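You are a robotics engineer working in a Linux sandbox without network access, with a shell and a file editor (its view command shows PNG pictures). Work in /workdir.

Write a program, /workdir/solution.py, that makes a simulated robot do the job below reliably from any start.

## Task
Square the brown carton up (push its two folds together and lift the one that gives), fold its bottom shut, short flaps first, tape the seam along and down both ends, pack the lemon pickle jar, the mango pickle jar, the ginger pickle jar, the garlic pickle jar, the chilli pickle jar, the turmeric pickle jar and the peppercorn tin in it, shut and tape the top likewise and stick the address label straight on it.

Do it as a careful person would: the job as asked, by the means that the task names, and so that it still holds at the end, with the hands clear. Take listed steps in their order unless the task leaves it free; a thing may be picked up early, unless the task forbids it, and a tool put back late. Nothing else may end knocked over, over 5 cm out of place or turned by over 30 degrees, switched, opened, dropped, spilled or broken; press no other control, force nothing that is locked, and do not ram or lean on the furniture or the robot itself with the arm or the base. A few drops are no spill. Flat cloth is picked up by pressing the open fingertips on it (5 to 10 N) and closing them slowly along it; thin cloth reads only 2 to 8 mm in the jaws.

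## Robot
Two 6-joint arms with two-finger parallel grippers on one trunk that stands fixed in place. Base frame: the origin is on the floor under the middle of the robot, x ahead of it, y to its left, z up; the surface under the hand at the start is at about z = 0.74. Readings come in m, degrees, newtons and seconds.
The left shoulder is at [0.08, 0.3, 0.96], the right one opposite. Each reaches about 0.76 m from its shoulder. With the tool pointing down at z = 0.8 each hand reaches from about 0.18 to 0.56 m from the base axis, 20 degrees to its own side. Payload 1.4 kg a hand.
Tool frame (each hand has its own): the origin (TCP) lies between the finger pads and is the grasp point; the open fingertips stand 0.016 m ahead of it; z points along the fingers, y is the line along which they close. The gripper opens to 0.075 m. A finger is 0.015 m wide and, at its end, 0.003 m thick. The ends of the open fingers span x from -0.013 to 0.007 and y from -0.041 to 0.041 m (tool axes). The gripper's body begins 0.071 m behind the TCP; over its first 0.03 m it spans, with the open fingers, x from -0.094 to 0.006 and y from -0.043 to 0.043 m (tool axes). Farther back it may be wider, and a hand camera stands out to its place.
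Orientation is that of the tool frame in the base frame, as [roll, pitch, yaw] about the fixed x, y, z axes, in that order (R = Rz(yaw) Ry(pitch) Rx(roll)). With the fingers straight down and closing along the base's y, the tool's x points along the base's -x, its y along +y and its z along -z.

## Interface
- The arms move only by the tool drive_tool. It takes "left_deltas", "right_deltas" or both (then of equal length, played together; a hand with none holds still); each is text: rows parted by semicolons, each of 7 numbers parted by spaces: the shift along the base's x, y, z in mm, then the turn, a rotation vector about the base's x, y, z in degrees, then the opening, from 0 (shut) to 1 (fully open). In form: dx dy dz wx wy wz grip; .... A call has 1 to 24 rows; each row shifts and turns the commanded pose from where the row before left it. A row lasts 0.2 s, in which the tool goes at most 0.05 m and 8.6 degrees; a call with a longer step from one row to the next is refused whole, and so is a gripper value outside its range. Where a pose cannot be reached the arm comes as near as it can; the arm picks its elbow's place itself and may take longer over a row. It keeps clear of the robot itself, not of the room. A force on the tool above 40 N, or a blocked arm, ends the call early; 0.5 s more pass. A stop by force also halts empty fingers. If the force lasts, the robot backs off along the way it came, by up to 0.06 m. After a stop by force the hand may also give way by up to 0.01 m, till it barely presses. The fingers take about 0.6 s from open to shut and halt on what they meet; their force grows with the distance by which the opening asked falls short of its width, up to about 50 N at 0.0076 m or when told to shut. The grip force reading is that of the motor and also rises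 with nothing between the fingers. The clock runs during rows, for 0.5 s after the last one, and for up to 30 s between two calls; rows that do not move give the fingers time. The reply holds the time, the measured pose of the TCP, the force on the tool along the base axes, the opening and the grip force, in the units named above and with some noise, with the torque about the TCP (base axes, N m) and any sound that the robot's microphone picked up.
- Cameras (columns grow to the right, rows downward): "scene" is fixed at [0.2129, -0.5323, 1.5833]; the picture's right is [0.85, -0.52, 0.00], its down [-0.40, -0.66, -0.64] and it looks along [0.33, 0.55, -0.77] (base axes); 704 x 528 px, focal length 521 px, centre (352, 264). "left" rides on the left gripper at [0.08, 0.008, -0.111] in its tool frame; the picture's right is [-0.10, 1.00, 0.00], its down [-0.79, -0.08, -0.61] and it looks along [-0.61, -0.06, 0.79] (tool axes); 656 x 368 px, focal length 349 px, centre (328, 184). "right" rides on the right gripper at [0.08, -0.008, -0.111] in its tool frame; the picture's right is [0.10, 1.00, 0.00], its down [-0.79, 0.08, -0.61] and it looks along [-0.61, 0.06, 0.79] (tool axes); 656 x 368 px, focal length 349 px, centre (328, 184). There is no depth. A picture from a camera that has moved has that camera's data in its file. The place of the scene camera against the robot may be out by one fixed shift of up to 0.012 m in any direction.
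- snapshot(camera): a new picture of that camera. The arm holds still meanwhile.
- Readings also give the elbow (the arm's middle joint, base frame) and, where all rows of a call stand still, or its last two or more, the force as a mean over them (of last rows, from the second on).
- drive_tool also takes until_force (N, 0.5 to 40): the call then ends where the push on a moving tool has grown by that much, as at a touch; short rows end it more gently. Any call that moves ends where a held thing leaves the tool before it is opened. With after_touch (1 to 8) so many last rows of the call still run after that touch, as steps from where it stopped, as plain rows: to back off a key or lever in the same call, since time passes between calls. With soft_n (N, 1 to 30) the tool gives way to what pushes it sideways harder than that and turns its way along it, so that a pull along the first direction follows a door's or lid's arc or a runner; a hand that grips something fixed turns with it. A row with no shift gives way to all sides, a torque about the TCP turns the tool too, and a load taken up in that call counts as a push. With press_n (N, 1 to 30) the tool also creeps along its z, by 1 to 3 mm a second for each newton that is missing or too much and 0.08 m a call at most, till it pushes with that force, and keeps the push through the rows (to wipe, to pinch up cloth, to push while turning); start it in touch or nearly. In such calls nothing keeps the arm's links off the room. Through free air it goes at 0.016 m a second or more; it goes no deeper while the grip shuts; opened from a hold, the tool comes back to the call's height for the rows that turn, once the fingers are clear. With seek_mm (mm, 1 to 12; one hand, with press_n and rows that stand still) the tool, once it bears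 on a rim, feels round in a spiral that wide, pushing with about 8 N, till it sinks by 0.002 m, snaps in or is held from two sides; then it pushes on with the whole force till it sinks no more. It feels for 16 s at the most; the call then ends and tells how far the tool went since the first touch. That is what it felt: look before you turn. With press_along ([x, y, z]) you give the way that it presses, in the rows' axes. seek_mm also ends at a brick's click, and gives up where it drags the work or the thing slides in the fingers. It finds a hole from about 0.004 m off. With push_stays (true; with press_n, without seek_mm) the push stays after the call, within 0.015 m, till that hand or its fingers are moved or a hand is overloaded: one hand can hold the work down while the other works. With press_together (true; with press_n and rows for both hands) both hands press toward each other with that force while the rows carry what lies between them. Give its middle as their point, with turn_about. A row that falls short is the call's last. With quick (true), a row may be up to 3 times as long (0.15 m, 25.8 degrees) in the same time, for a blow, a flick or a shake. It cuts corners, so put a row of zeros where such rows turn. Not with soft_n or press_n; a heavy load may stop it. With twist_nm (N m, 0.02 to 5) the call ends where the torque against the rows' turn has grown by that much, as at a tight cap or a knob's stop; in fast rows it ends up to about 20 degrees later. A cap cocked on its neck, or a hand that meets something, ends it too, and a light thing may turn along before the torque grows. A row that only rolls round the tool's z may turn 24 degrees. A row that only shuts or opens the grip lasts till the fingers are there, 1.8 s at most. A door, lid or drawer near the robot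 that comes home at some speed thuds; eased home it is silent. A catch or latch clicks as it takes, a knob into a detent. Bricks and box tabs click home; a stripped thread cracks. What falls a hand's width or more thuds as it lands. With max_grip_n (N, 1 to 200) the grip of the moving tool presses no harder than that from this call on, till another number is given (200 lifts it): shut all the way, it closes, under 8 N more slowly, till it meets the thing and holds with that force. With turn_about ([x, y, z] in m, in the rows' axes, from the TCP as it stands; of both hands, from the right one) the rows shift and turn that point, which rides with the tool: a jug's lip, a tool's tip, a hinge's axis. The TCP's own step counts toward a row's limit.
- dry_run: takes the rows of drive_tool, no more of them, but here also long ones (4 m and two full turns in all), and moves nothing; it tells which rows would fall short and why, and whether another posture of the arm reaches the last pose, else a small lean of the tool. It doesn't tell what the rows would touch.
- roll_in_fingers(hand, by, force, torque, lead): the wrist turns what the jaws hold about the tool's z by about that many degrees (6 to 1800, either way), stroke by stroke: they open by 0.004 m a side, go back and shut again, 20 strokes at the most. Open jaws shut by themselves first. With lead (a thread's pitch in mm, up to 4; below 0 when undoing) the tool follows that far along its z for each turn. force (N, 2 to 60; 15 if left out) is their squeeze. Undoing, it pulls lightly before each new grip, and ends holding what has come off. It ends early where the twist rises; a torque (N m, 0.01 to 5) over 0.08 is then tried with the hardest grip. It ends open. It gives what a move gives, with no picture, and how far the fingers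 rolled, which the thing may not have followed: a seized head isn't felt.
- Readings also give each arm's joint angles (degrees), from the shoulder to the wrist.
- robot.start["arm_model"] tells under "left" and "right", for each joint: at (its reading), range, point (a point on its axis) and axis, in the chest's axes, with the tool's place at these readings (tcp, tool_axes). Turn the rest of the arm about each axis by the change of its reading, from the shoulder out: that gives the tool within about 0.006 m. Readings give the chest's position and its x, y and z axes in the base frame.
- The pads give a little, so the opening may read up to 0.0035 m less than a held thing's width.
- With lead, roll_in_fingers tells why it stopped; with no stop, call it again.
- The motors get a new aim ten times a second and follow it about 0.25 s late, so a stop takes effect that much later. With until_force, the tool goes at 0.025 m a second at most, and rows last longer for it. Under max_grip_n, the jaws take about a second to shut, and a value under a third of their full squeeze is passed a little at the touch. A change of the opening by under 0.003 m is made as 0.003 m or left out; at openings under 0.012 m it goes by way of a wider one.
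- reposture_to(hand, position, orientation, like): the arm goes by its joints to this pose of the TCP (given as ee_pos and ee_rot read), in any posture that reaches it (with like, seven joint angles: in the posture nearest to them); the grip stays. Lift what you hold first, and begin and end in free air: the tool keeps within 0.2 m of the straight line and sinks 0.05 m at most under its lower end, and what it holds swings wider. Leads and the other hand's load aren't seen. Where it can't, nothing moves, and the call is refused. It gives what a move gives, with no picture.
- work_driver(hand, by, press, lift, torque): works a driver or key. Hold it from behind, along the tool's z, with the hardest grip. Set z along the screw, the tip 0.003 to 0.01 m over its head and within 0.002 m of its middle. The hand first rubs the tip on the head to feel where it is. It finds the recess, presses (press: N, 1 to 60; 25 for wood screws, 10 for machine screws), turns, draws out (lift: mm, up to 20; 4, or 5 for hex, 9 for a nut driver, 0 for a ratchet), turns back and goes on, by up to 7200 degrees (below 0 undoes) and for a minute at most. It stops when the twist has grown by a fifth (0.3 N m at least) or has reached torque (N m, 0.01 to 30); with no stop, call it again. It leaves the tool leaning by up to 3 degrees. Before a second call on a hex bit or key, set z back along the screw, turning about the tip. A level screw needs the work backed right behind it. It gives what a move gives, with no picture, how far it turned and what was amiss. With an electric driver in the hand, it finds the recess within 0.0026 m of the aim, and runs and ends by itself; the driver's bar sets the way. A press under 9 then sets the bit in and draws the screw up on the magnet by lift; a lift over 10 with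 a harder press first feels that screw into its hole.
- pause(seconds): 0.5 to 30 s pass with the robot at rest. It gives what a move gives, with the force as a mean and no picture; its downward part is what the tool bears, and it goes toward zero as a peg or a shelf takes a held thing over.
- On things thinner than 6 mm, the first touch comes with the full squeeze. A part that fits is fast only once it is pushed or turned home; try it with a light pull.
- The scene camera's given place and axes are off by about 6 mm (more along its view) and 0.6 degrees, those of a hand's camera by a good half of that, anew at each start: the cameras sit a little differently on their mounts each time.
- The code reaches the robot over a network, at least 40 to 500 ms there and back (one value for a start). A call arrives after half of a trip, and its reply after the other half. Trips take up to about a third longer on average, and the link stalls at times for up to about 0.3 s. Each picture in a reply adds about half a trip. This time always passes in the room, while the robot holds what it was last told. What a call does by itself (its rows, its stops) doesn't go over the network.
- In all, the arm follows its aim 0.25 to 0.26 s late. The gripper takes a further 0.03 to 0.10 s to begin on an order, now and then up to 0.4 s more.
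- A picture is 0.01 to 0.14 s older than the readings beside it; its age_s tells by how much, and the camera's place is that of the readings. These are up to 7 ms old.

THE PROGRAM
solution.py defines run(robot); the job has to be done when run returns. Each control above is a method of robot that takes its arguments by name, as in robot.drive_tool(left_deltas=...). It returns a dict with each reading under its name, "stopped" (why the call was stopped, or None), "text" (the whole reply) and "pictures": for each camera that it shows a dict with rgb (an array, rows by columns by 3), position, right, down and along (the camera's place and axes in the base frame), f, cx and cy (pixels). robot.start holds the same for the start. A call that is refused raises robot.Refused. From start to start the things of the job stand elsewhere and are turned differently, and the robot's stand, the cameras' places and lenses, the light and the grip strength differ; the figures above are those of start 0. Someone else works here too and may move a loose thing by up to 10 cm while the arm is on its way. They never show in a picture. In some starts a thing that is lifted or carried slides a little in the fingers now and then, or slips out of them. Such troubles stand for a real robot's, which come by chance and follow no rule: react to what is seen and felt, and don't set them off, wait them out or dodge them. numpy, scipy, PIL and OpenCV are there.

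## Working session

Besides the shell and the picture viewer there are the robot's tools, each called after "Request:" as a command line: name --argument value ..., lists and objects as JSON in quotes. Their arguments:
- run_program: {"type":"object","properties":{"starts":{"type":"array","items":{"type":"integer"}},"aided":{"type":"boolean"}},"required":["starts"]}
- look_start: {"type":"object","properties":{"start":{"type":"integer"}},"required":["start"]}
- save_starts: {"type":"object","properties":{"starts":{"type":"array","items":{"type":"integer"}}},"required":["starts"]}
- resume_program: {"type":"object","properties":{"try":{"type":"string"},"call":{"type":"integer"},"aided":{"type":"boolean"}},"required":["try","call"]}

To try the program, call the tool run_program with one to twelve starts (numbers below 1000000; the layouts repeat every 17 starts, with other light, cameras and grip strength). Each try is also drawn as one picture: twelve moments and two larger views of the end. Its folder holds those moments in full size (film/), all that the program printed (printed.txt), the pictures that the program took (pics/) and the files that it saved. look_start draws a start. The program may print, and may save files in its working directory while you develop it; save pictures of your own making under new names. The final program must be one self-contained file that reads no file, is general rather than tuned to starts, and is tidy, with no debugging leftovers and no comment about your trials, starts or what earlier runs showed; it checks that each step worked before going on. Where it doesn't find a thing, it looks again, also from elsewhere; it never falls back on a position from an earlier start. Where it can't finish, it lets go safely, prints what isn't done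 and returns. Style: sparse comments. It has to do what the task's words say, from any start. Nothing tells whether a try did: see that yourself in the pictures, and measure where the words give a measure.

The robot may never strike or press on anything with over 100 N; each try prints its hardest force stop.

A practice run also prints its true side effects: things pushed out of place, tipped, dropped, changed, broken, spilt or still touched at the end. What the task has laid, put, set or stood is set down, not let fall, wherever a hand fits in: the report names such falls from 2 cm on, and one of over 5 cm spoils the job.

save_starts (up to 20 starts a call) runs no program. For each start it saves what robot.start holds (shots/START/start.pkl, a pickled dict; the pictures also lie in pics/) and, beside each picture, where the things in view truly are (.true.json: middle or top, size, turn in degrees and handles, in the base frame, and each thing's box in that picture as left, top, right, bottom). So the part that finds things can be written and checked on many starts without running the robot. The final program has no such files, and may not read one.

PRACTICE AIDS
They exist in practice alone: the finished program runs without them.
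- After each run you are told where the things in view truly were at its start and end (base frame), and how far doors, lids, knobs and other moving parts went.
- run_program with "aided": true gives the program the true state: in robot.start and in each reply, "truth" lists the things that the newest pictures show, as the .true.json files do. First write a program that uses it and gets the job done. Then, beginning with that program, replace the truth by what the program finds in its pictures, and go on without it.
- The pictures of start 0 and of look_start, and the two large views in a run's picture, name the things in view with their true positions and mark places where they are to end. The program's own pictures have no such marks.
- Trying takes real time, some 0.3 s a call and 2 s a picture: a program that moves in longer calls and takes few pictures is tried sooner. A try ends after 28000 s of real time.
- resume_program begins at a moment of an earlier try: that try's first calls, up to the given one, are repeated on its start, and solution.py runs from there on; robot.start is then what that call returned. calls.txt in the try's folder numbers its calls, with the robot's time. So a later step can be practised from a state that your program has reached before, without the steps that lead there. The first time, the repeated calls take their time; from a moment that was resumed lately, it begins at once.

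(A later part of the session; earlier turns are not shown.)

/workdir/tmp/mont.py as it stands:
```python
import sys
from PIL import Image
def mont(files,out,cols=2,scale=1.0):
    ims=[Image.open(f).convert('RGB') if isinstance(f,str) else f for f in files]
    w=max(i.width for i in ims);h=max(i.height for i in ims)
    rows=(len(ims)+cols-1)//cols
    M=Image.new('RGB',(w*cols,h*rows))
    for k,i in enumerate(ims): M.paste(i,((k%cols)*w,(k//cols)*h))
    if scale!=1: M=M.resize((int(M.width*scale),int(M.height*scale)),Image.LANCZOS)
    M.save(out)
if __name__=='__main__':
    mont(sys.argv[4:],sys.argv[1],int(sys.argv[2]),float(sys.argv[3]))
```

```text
truly, at the start (base frame, m): brown carton middle [0.485, 0.03, 0.742], turned -90.0 degrees; lemon pickle jar middle [0.614, 0.384, 0.775], turned -97.0 degrees; brown carton inside top [0.443, 0.03, 0.823], turned -90.0 degrees; mango pickle jar middle [0.659, 0.267, 0.775], turned -32.0 degrees; ginger pickle jar middle [0.664, 0.148, 0.775], turned 95.0 degrees; garlic pickle jar middle [0.4, 0.392, 0.775], turned -12.0 degrees; chilli pickle jar middle [0.47, 0.221, 0.775], turned 180.0 degrees; turmeric pickle jar middle [0.373, 0.186, 0.775], turned 87.0 degrees; peppercorn tin middle [0.652, -0.042, 0.766], turned -121.0 degrees; address label middle [0.7, -0.31, 0.815], turned -90.0 degrees; brown carton back bottom flap middle [0.396, -0.13, 0.751], turned to 0.0 degrees (shut 90.0, open 0.0); brown carton front bottom flap middle [0.396, 0.03, 0.742], turned to 0.0 degrees (shut 90.0, open 0.0); brown carton left bottom flap middle [0.4, 0.06, 0.748], turned to 0.0 degrees (shut 90.0, open 0.0); brown carton right bottom flap middle [0.4, -0.16, 0.745], turned to -0.0 degrees (shut 90.0, open 0.0);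 brown carton back wall middle [0.485, -0.13, 0.751], turned to 178.0 degrees (shut 90.0, open 0.0); brown carton left wall middle [0.485, 0.06, 0.748], turned to 2.0 degrees (shut 90.0, open 0.0)
truly, at the end (base frame, m): brown carton middle [0.484, 0.046, 0.742], turned -90.0 degrees; lemon pickle jar middle [0.614, 0.384, 0.775], turned -97.0 degrees; brown carton inside top [0.441, 0.046, 0.823], turned -90.0 degrees; mango pickle jar middle [0.659, 0.267, 0.775], turned -32.0 degrees; ginger pickle jar middle [0.664, 0.148, 0.775], turned 95.0 degrees; garlic pickle jar middle [0.4, 0.392, 0.775], turned -12.0 degrees; chilli pickle jar middle [0.492, 0.444, 0.775], turned -152.0 degrees; turmeric pickle jar middle [-6.281, -8.954, -59.971], turned 177.0 degrees; peppercorn tin middle [0.513, 0.359, 0.766], turned -64.0 degrees; address label middle [0.7, -0.31, 0.815], turned -90.0 degrees; red tape gun middle [0.484, -0.37, 0.769], turned 0.0 degrees; lemon half middle [0.485, -0.585, 0.757], turned -90.0 degrees; lemon coaster middle [0.485, -0.585, 0.743], turned -90.0 degrees; slatted press cage middle [0.395, -0.65, 0.768], turned -90.0 degrees; brown carton right bottom flap middle [0.4, -0.145, 0.745], turned to -0.0 degrees (shut 90.0, open 0.0); brown carton right wall middle [0.485, -0.144, 0.745], turned to 2.0 degrees (shut 90.0, open 0.0)
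truly, parts that move: brown carton back bottom flap turns from 90 (shut) to 0 (open) degrees: 0 at the start, 0 to 0 on the way, 0 at the end; brown carton front bottom flap turns from 90 (shut) to 0 (open) degrees: 0 at the start, 0 to 0.1 on the way, 0.1 at the end; brown carton left bottom flap turns from 90 (shut) to 0 (open) degrees: 0 at the start, 0 to 0 on the way, 0 at the end; brown carton right bottom flap turns from 90 (shut) to 0 (open) degrees: -0 at the start, -0 to -0 on the way, -0 at the end; brown carton back wall turns from 90 (shut) to 0 (open) degrees: 178 at the start, 178 to 178 on the way, 178 at the end; brown carton left wall turns from 90 (shut) to 0 (open) degrees: 2 at the start, 2 to 2 on the way, 2 at the end; brown carton right wall turns from 90 (shut) to 0 (open) degrees: 2 at the start, 2 to 2 on the way, 2 at the end; brown carton right top flap turns from 90 (shut) to 0 (open) degrees: -0 at the start, -0 to -0 on the way, -0 at the end
Trouble: the turmeric pickle jar is not to be seen
Trouble: the turmeric pickle jar is not to be seen
Trouble: the peppercorn tin is not in the jaws
Trouble: the turmeric pickle jar is not to be seen
Trouble: the turmeric pickle jar is not to be seen
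Not done: square the carton up, stand it bottom up, lay the tape gun ready, fold the short bottom flaps, fold the long bottom flaps, tape the bottom, turn the carton over, pack the goods, fold the top, tape the top, put the tape gun back, stick the label on, press the label down.

start 102: the program ran to its end; ended at 1294 s after 742 calls; force stops 1, the hardest at 40 N; side effects: none; picture: runs/116_start102/film.png
truly, at the start (base frame, m): brown carton middle [0.401, 0.014, 0.742], turned -78.0 degrees; lemon pickle jar middle [0.308, 0.204, 0.775], turned 126.0 degrees; brown carton inside top [0.36, 0.005, 0.824], turned -78.0 degrees; mango pickle jar middle [0.564, 0.45, 0.775], turned 49.0 degrees; ginger pickle jar middle [0.432, 0.452, 0.775], turned 179.0 degrees; garlic pickle jar middle [0.304, 0.289, 0.775], turned 35.0 degrees; chilli pickle jar middle [0.623, 0.077, 0.775], turned -30.0 degrees; turmeric pickle jar middle [0.412, 0.331, 0.775], turned 7.0 degrees; peppercorn tin middle [0.55, 0.165, 0.766], turned -175.0 degrees; address label middle [0.766, -0.304, 0.815], turned -66.0 degrees; brown carton left bottom flap middle [0.312, 0.026, 0.748], turned to 0.0 degrees (shut 90.0, open 0.0); brown carton front bottom flap middle [0.315, -0.004, 0.742], turned to -0.0 degrees (shut 90.0, open 0.0); brown carton left wall middle [0.395, 0.044, 0.748], turned to 2.0 degrees (shut 90.0, open 0.0); brown carton back bottom flap middle [0.349, -0.161, 0.751], turned to 0.0 degrees (shut 90.0, open 0.0); brown carton right bottom flap middle [0.359, -0.189, 0.745], turned to -0.0 degrees (shut 90.0, open 0.0); brown carton back wall middle [0.435, -0.142, 0.751], turned to 178.0 degrees (shut 90.0, open 0.0)
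truly, at the end (base frame, m): brown carton middle [0.39, -0.117, 0.79], turned 137.0 degrees; address label middle [0.412, -0.068, 0.84], turned -132.0 degrees; red tape gun middle [0.43, -0.373, 0.769], turned 0.0 degrees; lemon half middle [0.435, -0.585, 0.757], turned -90.0 degrees; lemon coaster middle [0.435, -0.585, 0.743], turned -90.0 degrees; brown carton front top flap middle [0.418, -0.087, 0.838], turned to 90.2 degrees (shut 90.0, open 0.0); brown carton left top flap middle [0.497, -0.104, 0.834], turned to 89.9 degrees (shut 90.0, open 0.0); slatted press cage middle [0.345, -0.65, 0.768], turned -90.0 degrees; brown carton right top flap middle [0.393, -0.007, 0.834], turned to 89.9 degrees (shut 90.0, open 0.0); brown carton left wall middle [0.527, -0.131, 0.79], turned to 89.0 degrees (shut 90.0, open 0.0); brown carton right wall middle [0.362, 0.02, 0.79], turned to 89.0 degrees (shut 90.0, open 0.0); wooden plunger middle [0.525, -0.635, 0.765], turned -90.0 degrees
truly, parts that move: brown carton left bottom flap turns from 90 (shut) to 0 (open) degrees: 0 at the start, 0 to 165.7 on the way, 89.7 at the end; brown carton front bottom flap turns from 90 (shut) to 0 (open) degrees: -0 at the start, -3.4 to 90.3 on the way, 90 at the end; brown carton left wall turns from 90 (shut) to 0 (open) degrees: 2 at the start, 2 to 135 on the way, 89 at the end; brown carton back bottom flap turns from 90 (shut) to 0 (open) degrees: 0 at the start, -14.9 to 90.5 on the way, 90 at the end; brown carton right bottom flap turns from 90 (shut) to 0 (open) degrees: -0 at the start, -0 to 171 on the way, 89.7 at the end; brown carton back wall turns from 90 (shut) to 0 (open) degrees: 178 at the start, 45 to 178 on the way, 91 at the end; brown carton left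 top flap turns from 90 (shut) to 0 (open) degrees: 0 at the start, -4.2 to 99.6 on the way, 89.9 at the end; brown carton front top flap turns from 90 (shut) to 0 (open) degrees: -0 at the start, -1.3 to 90.3 on the way, 90.2 at the end
Trouble: the tape does not catch on the carton
Trouble: the chilli pickle jar does not reach the floor of the carton
Trouble: stopped in row 6 (left hand): the held thing left the tool; the commanded pose is now the measured one
Trouble: stopped in row 1 (right hand): the force on the tool passed its limit at 40 N (the readings are from after the stop); the commanded pose is now the measured one
Done: the carton is packed, taped and labelled.

start 103: the program ran to its end; ended at 1039 s after 671 calls; force stops 0; side effects: none; picture: runs/116_start103/film.png
truly, at the start (base frame, m): brown carton middle [0.396, -0.011, 0.742], turned -100.0 degrees; lemon pickle jar middle [0.498, 0.161, 0.775], turned 104.0 degrees; brown carton inside top [0.354, -0.003, 0.823], turned -100.0 degrees; mango pickle jar middle [0.265, 0.215, 0.775], turned 162.0 degrees; ginger pickle jar middle [0.386, 0.178, 0.775], turned -117.0 degrees; garlic pickle jar middle [0.505, 0.296, 0.775], turned 149.0 degrees; chilli pickle jar middle [0.585, 0.089, 0.775], turned -107.0 degrees; turmeric pickle jar middle [0.619, 0.296, 0.775], turned 59.0 degrees; peppercorn tin middle [0.579, -0.012, 0.766], turned 5.0 degrees; address label middle [0.649, -0.354, 0.815], turned -66.0 degrees; brown carton back bottom flap middle [0.28, -0.152, 0.751], turned to 0.0 degrees (shut 90.0, open 0.0); brown carton back wall middle [0.367, -0.168, 0.751], turned to 178.0 degrees (shut 90.0, open 0.0); brown carton front bottom flap middle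 [0.308, 0.005, 0.742], turned to 0.0 degrees (shut 90.0, open 0.0); brown carton back top flap middle [0.454, -0.184, 0.751], turned to 0.0 degrees (shut 90.0, open 0.0); brown carton left bottom flap middle [0.318, 0.034, 0.748], turned to 0.0 degrees (shut 90.0, open 0.0); brown carton left wall middle [0.401, 0.019, 0.748], turned to 2.0 degrees (shut 90.0, open 0.0)
truly, at the end (base frame, m): brown carton middle [0.41, -0.132, 0.79], turned 140.0 degrees; address label middle [0.429, -0.087, 0.84], turned -131.0 degrees; red tape gun middle [0.377, -0.424, 0.769], turned 1.0 degrees; brown carton front top flap middle [0.436, -0.101, 0.838], turned to 90.2 degrees (shut 90.0, open 0.0); brown carton left top flap middle [0.516, -0.115, 0.834], turned to 89.9 degrees (shut 90.0, open 0.0); lemon half middle [0.385, -0.635, 0.757], turned -90.0 degrees; lemon coaster middle [0.385, -0.635, 0.743], turned -90.0 degrees; label feeder middle [0.673, -0.343, 0.777], turned -66.0 degrees; brown carton left wall middle [0.548, -0.141, 0.79], turned to 89.0 degrees (shut 90.0, open 0.0); brown carton right top flap middle [0.408, -0.023, 0.834], turned to 89.9 degrees (shut 90.0, open 0.0); brown carton right wall middle [0.377, 0.003, 0.79], turned to 89.0 degrees (shut 90.0, open 0.0)
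truly, parts that move: brown carton back bottom flap turns from 90 (shut) to 0 (open) degrees: 0 at the start, -13 to 90.4 on the way, 90 at the end; brown carton back wall turns from 90 (shut) to 0 (open) degrees: 178 at the start, 45 to 178 on the way, 91 at the end; brown carton front bottom flap turns from 90 (shut) to 0 (open) degrees: 0 at the start, -1.5 to 90.3 on the way, 90 at the end; brown carton back top flap turns from 90 (shut) to 0 (open) degrees: 0 at the start, 0 to 90.3 on the way, 90.1 at the end; brown carton left bottom flap turns from 90 (shut) to 0 (open) degrees: 0 at the start, -1.9 to 165.1 on the way, 89.7 at the end; brown carton left wall turns from 90 (shut) to 0 (open) degrees: 2 at the start, 2 to 135.1 on the way, 89 at the end; brown carton left top flap turns from 90 (shut) to 0 (open) degrees: 0 at the start, -1.8 to 98.7 on the way, 89.9 at the end; brown carton front top flap turns from 90 (shut) to 0 (open) degrees: 0 at the start, -0.2 to 90.3 on the way, 90.2 at the end
Trouble: the turmeric pickle jar is not in the jaws
Trouble: stopped in row 6 (right hand): the held thing left the tool; the commanded pose is now the measured one
Done: the carton is packed, taped and labelled.
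```

```bash
cd /workdir; cmp solution.py tmp/solution_116.py && echo same; ls runs/116_start101; cat runs/116_start101/printed.txt; cat runs/116_start101/calls.txt | head -80; ls runs/116_start101/pics | head -80
```

```text
same
calls.txt
film
film.png
pics
printed.txt
solution.py
Trouble: the turmeric pickle jar is not to be seen
Trouble: the turmeric pickle jar is not to be seen
Trouble: the peppercorn tin is not in the jaws
Trouble: the turmeric pickle jar is not to be seen
Trouble: the turmeric pickle jar is not to be seen
Not done: square the carton up, stand it bottom up, lay the tape gun ready, fold the short bottom flaps, fold the long bottom flaps, tape the bottom, turn the carton over, pack the goods, fold the top, tape the top, put the tape gun back, stick the label on, press the label down.
1 0.8 s reposture_to
2 1.5 s reposture_to
3 3.7 s drive_tool
4 3.8 s snapshot
5 3.9 s snapshot
6 8.0 s drive_tool
7 8.0 s snapshot
8 8.1 s snapshot
9 13.6 s drive_tool
10 14.5 s drive_tool
11 14.6 s snapshot
12 14.7 s snapshot
13 19.5 s drive_tool
14 19.6 s snapshot
15 19.6 s snapshot
16 22.7 s drive_tool
17 22.7 s snapshot
18 22.8 s snapshot
19 22.9 s snapshot
20 31.6 s drive_tool
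21 35.4 s drive_tool
22 35.4 s snapshot
23 37.0 s drive_tool
24 37.8 s drive_tool
25 39.0 s drive_tool
26 41.1 s drive_tool
27 43.7 s drive_tool
28 46.7 s drive_tool
29 47.9 s drive_tool
30 48.6 s drive_tool
31 50.0 s drive_tool
32 51.0 s drive_tool
33 52.5 s drive_tool
34 53.3 s drive_tool
35 55.5 s drive_tool
36 55.5 s snapshot
37 56.6 s drive_tool
38 57.4 s drive_tool
39 58.5 s drive_tool
40 60.5 s drive_tool
41 62.8 s drive_tool
42 64.6 s drive_tool
43 65.8 s drive_tool
44 66.5 s drive_tool
45 67.9 s drive_tool
46 68.8 s drive_tool
47 70.1 s drive_tool
48 70.9 s drive_tool
49 73.3 s drive_tool
50 73.3 s snapshot
51 74.5 s drive_tool
52 75.2 s drive_tool
53 76.4 s drive_tool
54 78.3 s drive_tool
55 80.5 s drive_tool
56 81.9 s drive_tool
57 83.0 s drive_tool
58 83.8 s drive_tool
59 85.1 s drive_tool
60 86.1 s drive_tool
61 87.4 s drive_tool
62 90.8 s drive_tool
63 95.6 s drive_tool
64 99.2 s drive_tool
65 101.2 s drive_tool
66 101.3 s snapshot
67 101.6 s snapshot
68 106.9 s drive_tool
69 106.9 s snapshot
70 107.0 s snapshot
71 108.9 s drive_tool
72 108.9 s snapshot
73 109.0 s snapshot
74 110.8 s drive_tool
75 110.8 s snapshot
76 110.9 s snapshot
77 114.2 s drive_tool
78 114.2 s snapshot
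79 114.3 s snapshot
80 118.2 s drive_tool
000_left.json
000_left.png
000_right.json
000_right.png
000_scene.json
000_scene.png
004_left.json
004_left.png
005_right.json
005_right.png
008_left.json
008_left.png
009_right.json
009_right.png
013_left.json
013_left.png
014_right.json
014_right.png
017_left.json
017_left.png
018_right.json
018_right.png
020_left.json
020_left.png
021_right.json
021_right.png
022_scene.json
022_scene.png
026_left.json
026_left.png
044_left.json
044_left.png
061_left.json
061_left.png
081_left.json
081_left.png
082_scene.json
082_scene.png
084_left.json
084_left.png
085_scene.json
085_scene.png
087_left.json
087_left.png
088_scene.json
088_scene.png
090_left.json
090_left.png
091_scene.json
091_scene.png
093_left.json
093_left.png
094_scene.json
094_scene.png
096_left.json
096_left.png
097_scene.json
097_scene.png
101_left.json
101_left.png
102_scene.json
102_scene.png
104_left.json
104_left.png
105_scene.json
105_scene.png
107_left.json
107_left.png
108_scene.json
108_scene.png
116_left.json
116_left.png
117_right.json
117_right.png
118_scene.json
118_scene.png
121_left.json
121_left.png
122_scene.json
122_scene.png
```

View /workdir/runs/116_start101/film.png

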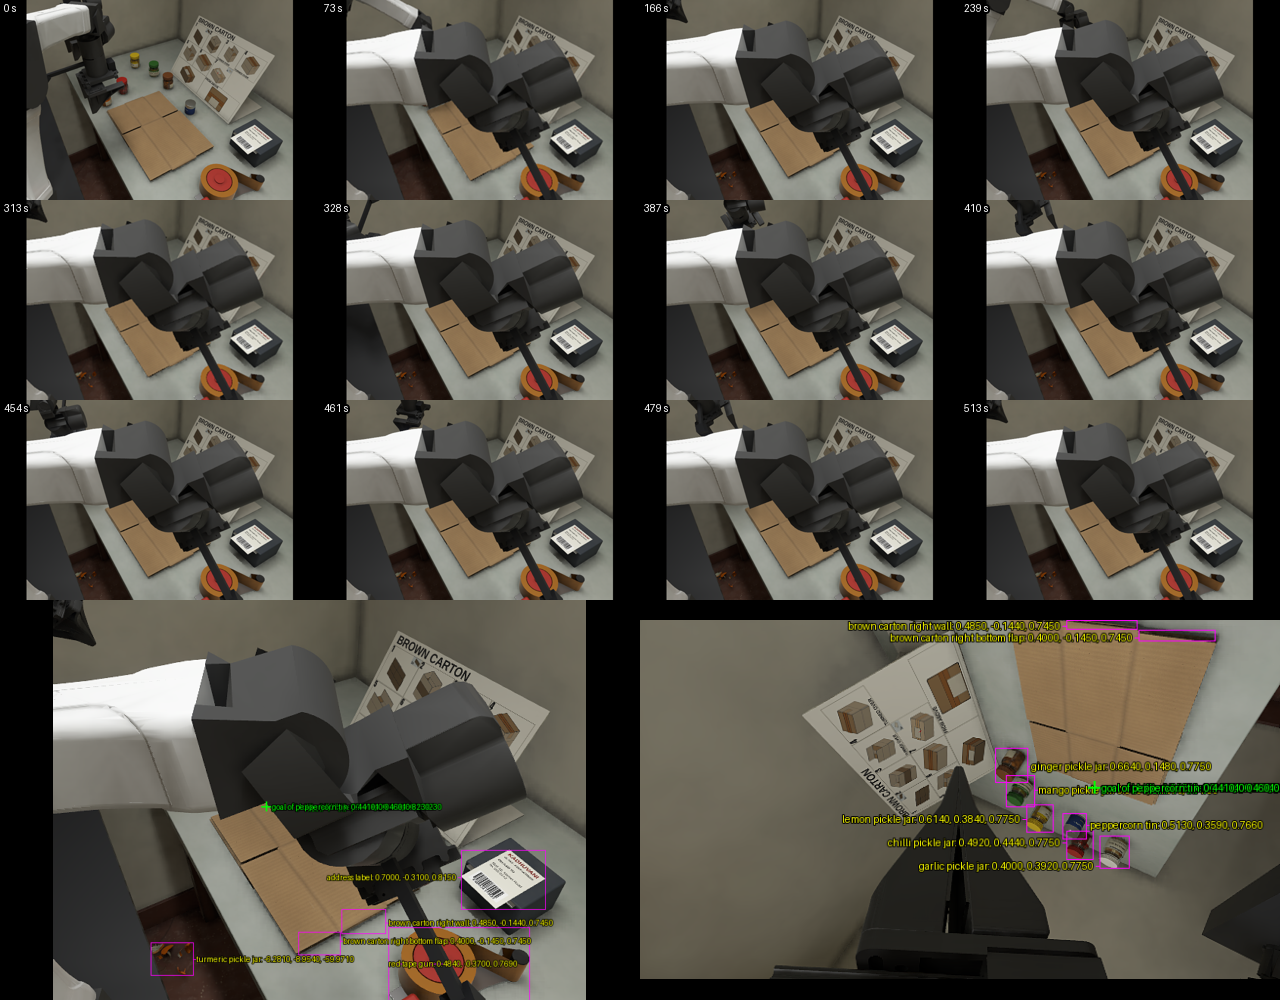

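```bash
cd /workdir; P=runs/116_start101/pics; python mont.py tmp/m101.png 2 1.0 $P/000_left.png $P/008_left.png $P/026_left.png $P/044_left.png $P/061_left.png $P/081_left.png; ls runs/116_start101/film; ls dev; grep -n "def " dev/*goods*.py dev/*pack*.py 2>/dev/null | head -60
```

```text
00_0s.png
01_73s.png
02_166s.png
03_239s.png
04_313s.png
05_328s.png
06_387s.png
07_410s.png
08_454s.png
09_461s.png
10_479s.png
11_513s.png
__pycache__
box.py
devtools.py
eyes.py
gun.py
jars.py
job.py
kin.py
layouts.py
motion.py
shape.py
sight.py
viz.py
python3.13: can't open file '/workdir/mont.py': [Errno 2] No such file or directory
```

View /workdir/tmp/m101.png

```text
The path /workdir/tmp/m101.png does not exist. Please provide a valid path.
```

```bash
cd /workdir; ls; ls tmp/*.py | head -80; P=/workdir/runs/116_start101/pics; cd tmp; python mont.py m101.png 2 1.0 $P/000_left.png $P/008_left.png $P/026_left.png $P/044_left.png $P/061_left.png $P/081_left.png; cat ../dev/jars.py
```

```text
build.py
dev
dev_old
dev_v10
dev_v11
dev_v12
dev_v13
dev_v13_pre
dev_v2
dev_v3
dev_v4
dev_v5
dev_v6
dev_v7
dev_v8
dev_v9
pics
runs
shots
solution.py
start0
tmp
tmp/a1.py
tmp/a2.py
tmp/a3.py
tmp/a4.py
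tmp/a5.py
tmp/bd.py
tmp/built.py
tmp/c1.py
tmp/cb.py
tmp/chk1.py
tmp/chk2.py
tmp/d01.py
tmp/dips.py
tmp/e1.py
tmp/e2.py
tmp/e3.py
tmp/e4.py
tmp/ed.py
tmp/fake.py
tmp/fr.py
tmp/fr2.py
tmp/fr3.py
tmp/ft.py
tmp/fx.py
tmp/g1.py
tmp/gu.py
tmp/gu2.py
tmp/h1.py
tmp/jt.py
tmp/k1.py
tmp/k1prev.py
tmp/k2.py
tmp/k3.py
tmp/k4.py
tmp/k5.py
tmp/lay.py
tmp/lb.py
tmp/lc.py
tmp/lg.py
tmp/ly.py
tmp/ly0.py
tmp/ly1.py
tmp/ly2.py
tmp/ly3.py
tmp/ly4.py
tmp/ly5.py
tmp/ly6.py
tmp/ly7.py
tmp/ly8.py
tmp/ly9.py
tmp/mc.py
tmp/mc2.py
tmp/mont.py
tmp/ov.py
tmp/pb.py
tmp/pick.py
tmp/pick2.py
tmp/pk.py
tmp/r83.py
tmp/r83b.py
tmp/r91.py
tmp/rips.py
tmp/rp.py
tmp/sb.py
tmp/sb2.py
tmp/scan1.py
tmp/search1.py
tmp/search2.py
tmp/sg.py
tmp/sg2.py
tmp/sg3.py
tmp/solution_105.py
tmp/solution_113.py
tmp/solution_116.py
tmp/stub.py
tmp/su.py
tmp/su2.py
tmp/t.py
tmp/t12.py
tmp/t12b.py
from box import *
import collections

# Places in the carton: along, across, how far along it is entered, the lean of the hand, and the side to which its camera points.
SLOTS = [(-0.081, 0, -0.069, 35, X), (0.081, 0, 0.069, 0, X), (-0.047, 0.051, -0.014, 0, Y), (-0.047, -0.051, -0.014, 0, -Y),
         (0.045, 0.051, 0.036, 0, Y), (0.045, -0.051, 0.036, 0, -Y), (0.002, 0, 0.002, 0, X)]
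FLOOR = TABLE + 0.009
LEANS = (0, 14, 26, 36, 46, 54)
Way = collections.namedtuple('Way', 'path room cost')


def jar_block(top):
    return Pose(top * vec(1, 1, 0.5) + Z * TABLE / 2), vec(0.022, 0.022, (top[2] - TABLE) / 2)


def jar_gaps(balls, tops):
    """The least distance of balls from each of some standing jars, given by the middles of their lids."""
    d = balls[:, None, :3] - np.reshape(tops, (-1, 3))
    return (np.hypot(np.maximum(np.hypot(d[..., 0], d[..., 1]) - 0.025, 0), np.maximum(d[..., 2], 0)) - balls[:, 3:]).min(0, initial=1)


def swept(hand, poses, opening=0.072):
    return np.vstack([all_balls(hand, pose, opening) for pose in poses])


def roominess(hand, poses, others, blocks, least=0.2, opening=0.072):
    """How well an open hand gets through these poses between the goods: 1 is with room to spare, 0 just not."""
    merit = min(min(ik(hand, pose)[1] for pose in poses) / 10, 1)
    if merit <= least:
        return -1.0
    balls = swept(hand, poses, opening)
    return min(merit, jar_gaps(balls, others).min(initial=clearance(balls[:, :3], balls[:, 3], blocks + [TOP, TRUNK])) / 0.016)


def side_grips(leans):
    """Grips round the middle of a jar, in its frame, with the fingers leaning from its axis toward its x."""
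    ways = itertools.product((0, 14, -14, 26, -26, 36, -36), leans, (0, 180))
    return [Pose(-(0.005 + 0.00015 * abs(roll)) * heading(roll), hand_axes(roll, lean, spin)) for roll, lean, spin in ways]


def jar_grip(hand, top, lean, deep, others, blocks):
    """The best way down to a standing jar at this lean: its merit and the poses to look from, pause at and grip in."""
    best = -1.0, None
    for yaw in range(-105, 106, 15) if lean == 0 else range(-45, 46, 15):
        toward = bearing(top - foot(hand)) + yaw
        pose = Pose(top - Z * (deep + 0.0001 * lean), down(toward, lean))
        path = [Pose(pose.p + (0.035 + 0.0005 * lean) * Z - (0.01 + 0.001 * lean) * pose.r[:, 2], down(toward, 0.7 * lean)),
                pose.shifted(0.035 * Z - 0.01 * pose.r[:, 2]), pose]
        merit = roominess(hand, path[1:], others, blocks, max(best[0], 0.2)) - 0.0005 * abs(yaw)
        best = max(best, (merit, path), key=lambda way: way[0])
    return best
```

View /workdir/tmp/m101.png

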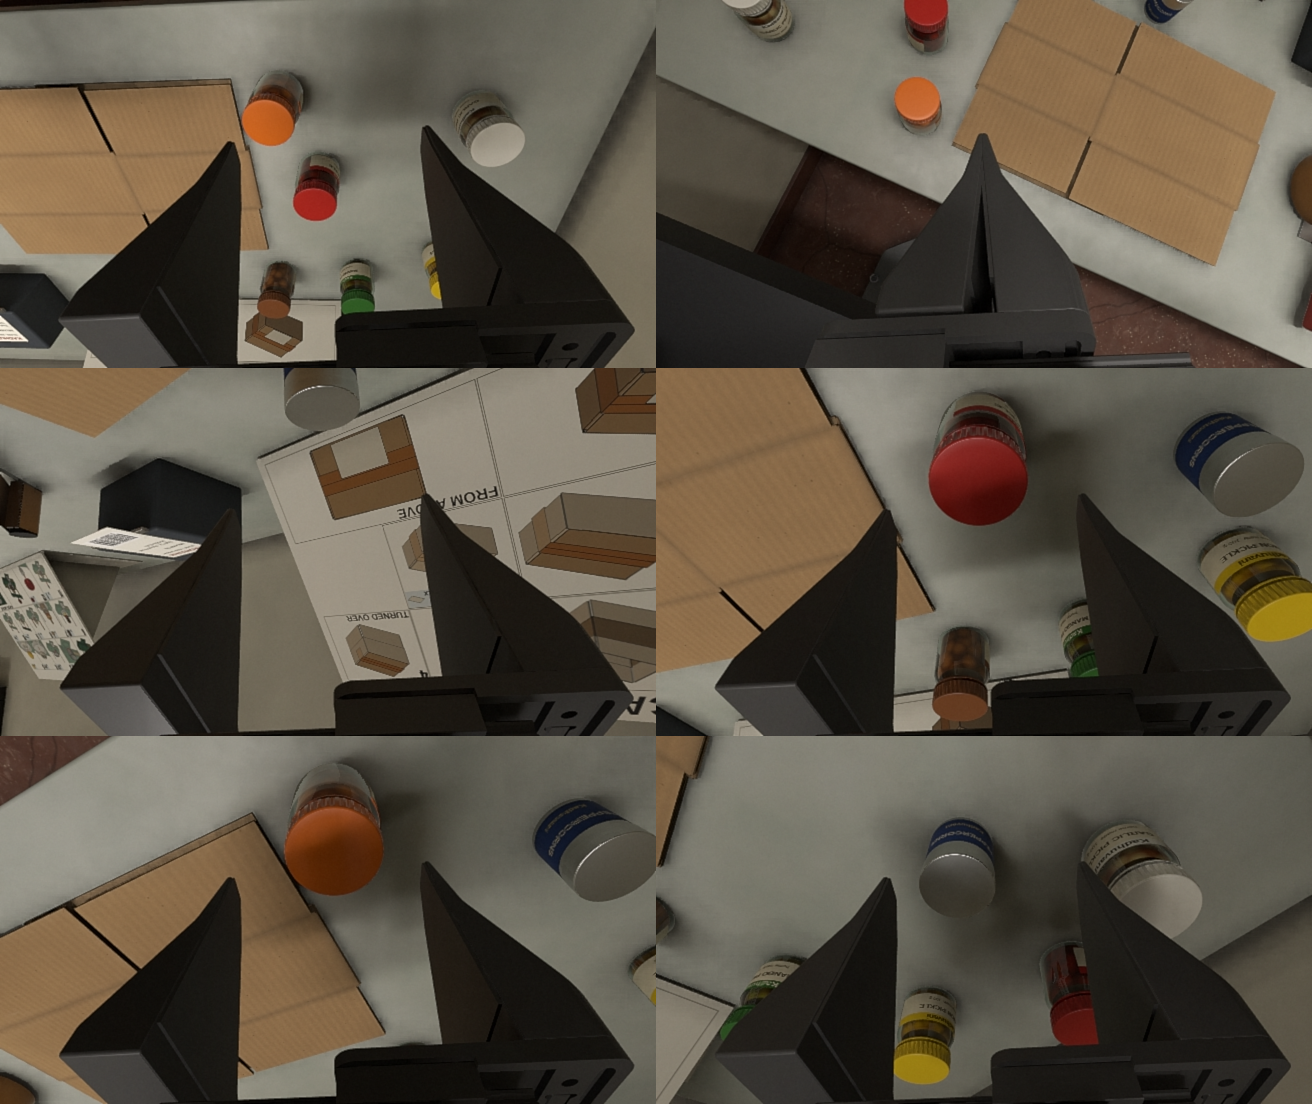

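```bash
cd /workdir; grep -n "def " dev/job.py; sed -n '/def clear_goods/,/def square/p' dev/job.py | head -220; cat runs/116_start101/pics/061_left.json; cat runs/116_start101/pics/081_left.json; sed -n 80,140p runs/116_start101/calls.txt
```

```text
7:    def others(self, name):
10:    def way_to(self, hand, name, lean, top=None):
14:    def take(self, hand, name, lean):
27:    def lift(self, hand, name, path, shift=0 * X):
43:    def put(self, hand, name, path, top, height):
52:    def in_the_way(self, name, balls):
55:    def ways_up(self, name, frame):
61:        def way(hand, low):
66:        def goals(upright):
74:        def finish(hand, grip, pick, places):
93:    def stand_again(self, name, frame):
104:    def rake(self, name, frame):
120:    def locate(self, name):
132:    def free_places(self, name, avoid=NO_BALLS, reserved=True):
144:    def relocate(self, name, then=None, avoid=NO_BALLS, hands=(L, R)):
158:    def make_way(self, name):
168:    def tidy(self, *zones):
184:    def fetch(self, name, lean):
195:    def stow(self, name, x, y, entry, lean, camera):
200:        def over(along, across, z):
222:    def pinch(self, hand):
228:    def square(self):
232:        def hands(angle, force=0.0, off=0.0, lift=0.0, weight=0.0):
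243:        def arc(start, end, force, sides=(L, R), rest=1, **more):
250:        def buckle(height):
271:        def drag(way):
313:    def stand_up(self):
334:    def shift(self, place, within=0.011, turned=4):
360:    def on_flap(self, hand, flap, angle, reach=0.066, off=0.004, force=0.0, tip=TIP):
367:    def start_short(self, out):
369:        def holding(angle, back=0.0, force=0.0):
384:    def fold_short(self):
386:        def at(h, angle, reach, off=0.005):
406:    def pinching(self, out, angle, back=0.0, force=0.0):
412:    def roll_in(self, out):
424:    def crease(self, out):
435:    def fold_long(self):
445:    def tuck_top(self):
467:    def fold_top(self):
472:    def stand_on_end(self):
478:        def hands(t, x, z, off=0.0, push=12.0):
486:        def carry(*steps):
510:    def set_upright(self):
514:        def hold(skew, along):
517:        def turned(t, lift):
537:    def turn_over(self):
545:    def pack(self):
557:def tipping(tube, goal, skew):
572:def ease_of(hand, poses, blocks=()):
583:    def take_gun(self, grip):
598:    def lay_gun(self, gun, grip):
606:    def move_gun(self, goal):
617:    def ready_gun(self):
626:    def return_gun(self):
629:    def hold_seam(self):
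640:    def roll_tape(self):
644:        def roll(x, z, tilt, push=(0, 0, 0), free=(0, 0.4, 0), speed=0.05):
694:    def tape(self):
699:        def put_back(grip=TAPE_GRIP):
720:    def carry_label(self):
722:        def axes(toward, dip):
748:        def over(x, z, force=0.0):
761:    def stick_label(self):
769:    def press_label(self):
771:        def dab(x, y, z, force=0.0):
782:    def recover(self):
796:    def survives(self, action):
804:    def attempt(self, step):
811:    def let_go(self):
822:def run(robot):
{"position": [0.2982, 0.2181, 0.9621], "right": [0.4642, 0.8853, 0.0283], "down": [0.6904, -0.3816, 0.6145], "along": [0.5548, -0.2657, -0.7884], "f": 348.7, "cx": 328.0, "cy": 184.0, "age_s": 0.045}{"position": [0.365, 0.2469, 0.9595], "right": [-0.6053, 0.7956, 0.0261], "down": [0.6275, 0.4568, 0.6306], "along": [0.4898, 0.398, -0.7758], "f": 348.7, "cx": 328.0, "cy": 184.0, "age_s": 0.047}80 118.2 s drive_tool
81 118.2 s snapshot
82 118.3 s snapshot
83 124.2 s drive_tool
84 125.0 s drive_tool
85 125.0 s snapshot
86 125.1 s snapshot
87 128.5 s drive_tool
88 128.5 s snapshot
89 128.6 s snapshot
90 131.7 s drive_tool
91 131.7 s snapshot
92 131.8 s snapshot
93 158.1 s drive_tool
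94 158.9 s drive_tool
95 159.8 s drive_tool
96 160.6 s reposture_to
97 161.3 s reposture_to
98 165.3 s drive_tool
99 165.4 s snapshot
100 165.5 s snapshot
101 165.6 s snapshot
102 166.6 s drive_tool
103 170.2 s drive_tool
104 170.3 s snapshot
105 170.6 s snapshot
106 175.8 s drive_tool
107 175.8 s snapshot
108 175.9 s snapshot
109 177.8 s drive_tool
110 177.8 s snapshot
111 177.9 s snapshot
112 179.8 s drive_tool
113 179.8 s snapshot
114 179.9 s snapshot
115 183.2 s drive_tool
116 183.2 s snapshot
117 183.3 s snapshot
118 187.2 s drive_tool
119 187.2 s snapshot
120 187.3 s snapshot
121 193.2 s drive_tool
122 194.0 s drive_tool
123 194.0 s snapshot
124 194.1 s snapshot
125 197.4 s drive_tool
126 197.5 s snapshot
127 197.6 s snapshot
128 200.6 s drive_tool
129 200.7 s snapshot
130 200.8 s snapshot
131 226.0 s drive_tool
132 226.9 s drive_tool
133 227.9 s drive_tool
134 228.7 s reposture_to
135 229.4 s reposture_to
136 233.5 s drive_tool
137 233.6 s snapshot
138 233.7 s snapshot
139 233.8 s snapshot
140 234.8 s drive_tool
```

```bash
cd /workdir/tmp; P=/workdir/runs/116_start101/pics; python mont.py m101b.png 2 0.95 $P/082_scene.png $P/084_left.png $P/087_left.png $P/090_left.png $P/093_left.png $P/096_left.png; cat rp.py
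```

```text
import sys, json, glob, os, pickle
sys.path.insert(0,'/workdir/dev')
from job import *
import eyes
from PIL import Image
class Replay(Job):
    def __init__(self, run):
        self.dir='/workdir/runs/%s/pics/'%run
        self.q,self.joints,self.width,self.pose,self.aim,self.grip={}, {}, {L:0,R:0},{}, {}, {L:0,R:0}
        self.jars, self.stood, self.packed, self.guesses = {}, [], [], []
        self.carton=self.gun=self.label=None; self.held={}
        self.fixtures = [(Pose((0.5, 0, TABLE)), vec(0.4, 1, 0.1)), board(0.6), beyond(0.45 * Y, Y)]
    def load(self,n):
        f=glob.glob(self.dir+'%03d_*.png'%n)[0]; name=f.split('_')[-1][:-4]
        shot=json.load(open(f[:-3]+'json')); shot['rgb']=np.array(Image.open(f).convert('RGB'))
        if name!='scene':
            axes=Rotation.from_matrix(np.column_stack([shot['right'], shot['down'], shot['along']])).as_matrix()
            tool=Pose(shot['position'],axes)@camera_mount(name).inv()
            self.q[name]=self.joints[name]=ik(name,tool,AS_READ)[0]
            self.aim[name]=self.pose[name]=fk(name,self.q[name])
        return name,shot
    def views(self,ns,raw=False):
        shots=[self.load(n) for n in ns]; out=[]
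        for name,shot in shots:
            v=View(name,shot,self.q.get(name),self.joints.get(name))
            if name in self.q: v.hide_fingers(0)
            if not raw:
                v.correct(ERROR.get(name), self.lenses[name]); v.balance(self.casts[name])
            out.append(self.hide_arms(v))
        return out
    def calib(self):
        ns=sorted(int(os.path.basename(f)[:3]) for f in glob.glob(self.dir+'*.png'))
        ns=[n for n in ns if n>0][:11]
        views=[]
        for k in range(5): views+=self.views(ns[2*k:2*k+2],True)
        views+=self.views(ns[10:],True)
        self.casts={}
        for name in (L,R,'scene'):
            colours=[v.table_colour() for v in views if v.name==name]
            self.casts[name]=np.median([c for c in colours if c is not None] or [np.full(3,5.0)],0)
        for v in views: v.balance(self.casts[v.name])
        errors,self.lenses,spots,place=calibrate(views); ERROR.update(errors)
        print('errors',{h:np.round(e,3) for h,e in errors.items()},place)
        self.find_gun(views); self.find_label(views)
    def look_round(self,h): return []
    def report(self,*w): print(*[np.round(x,3) if isinstance(x,(np.ndarray,float)) else x for x in w])
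```

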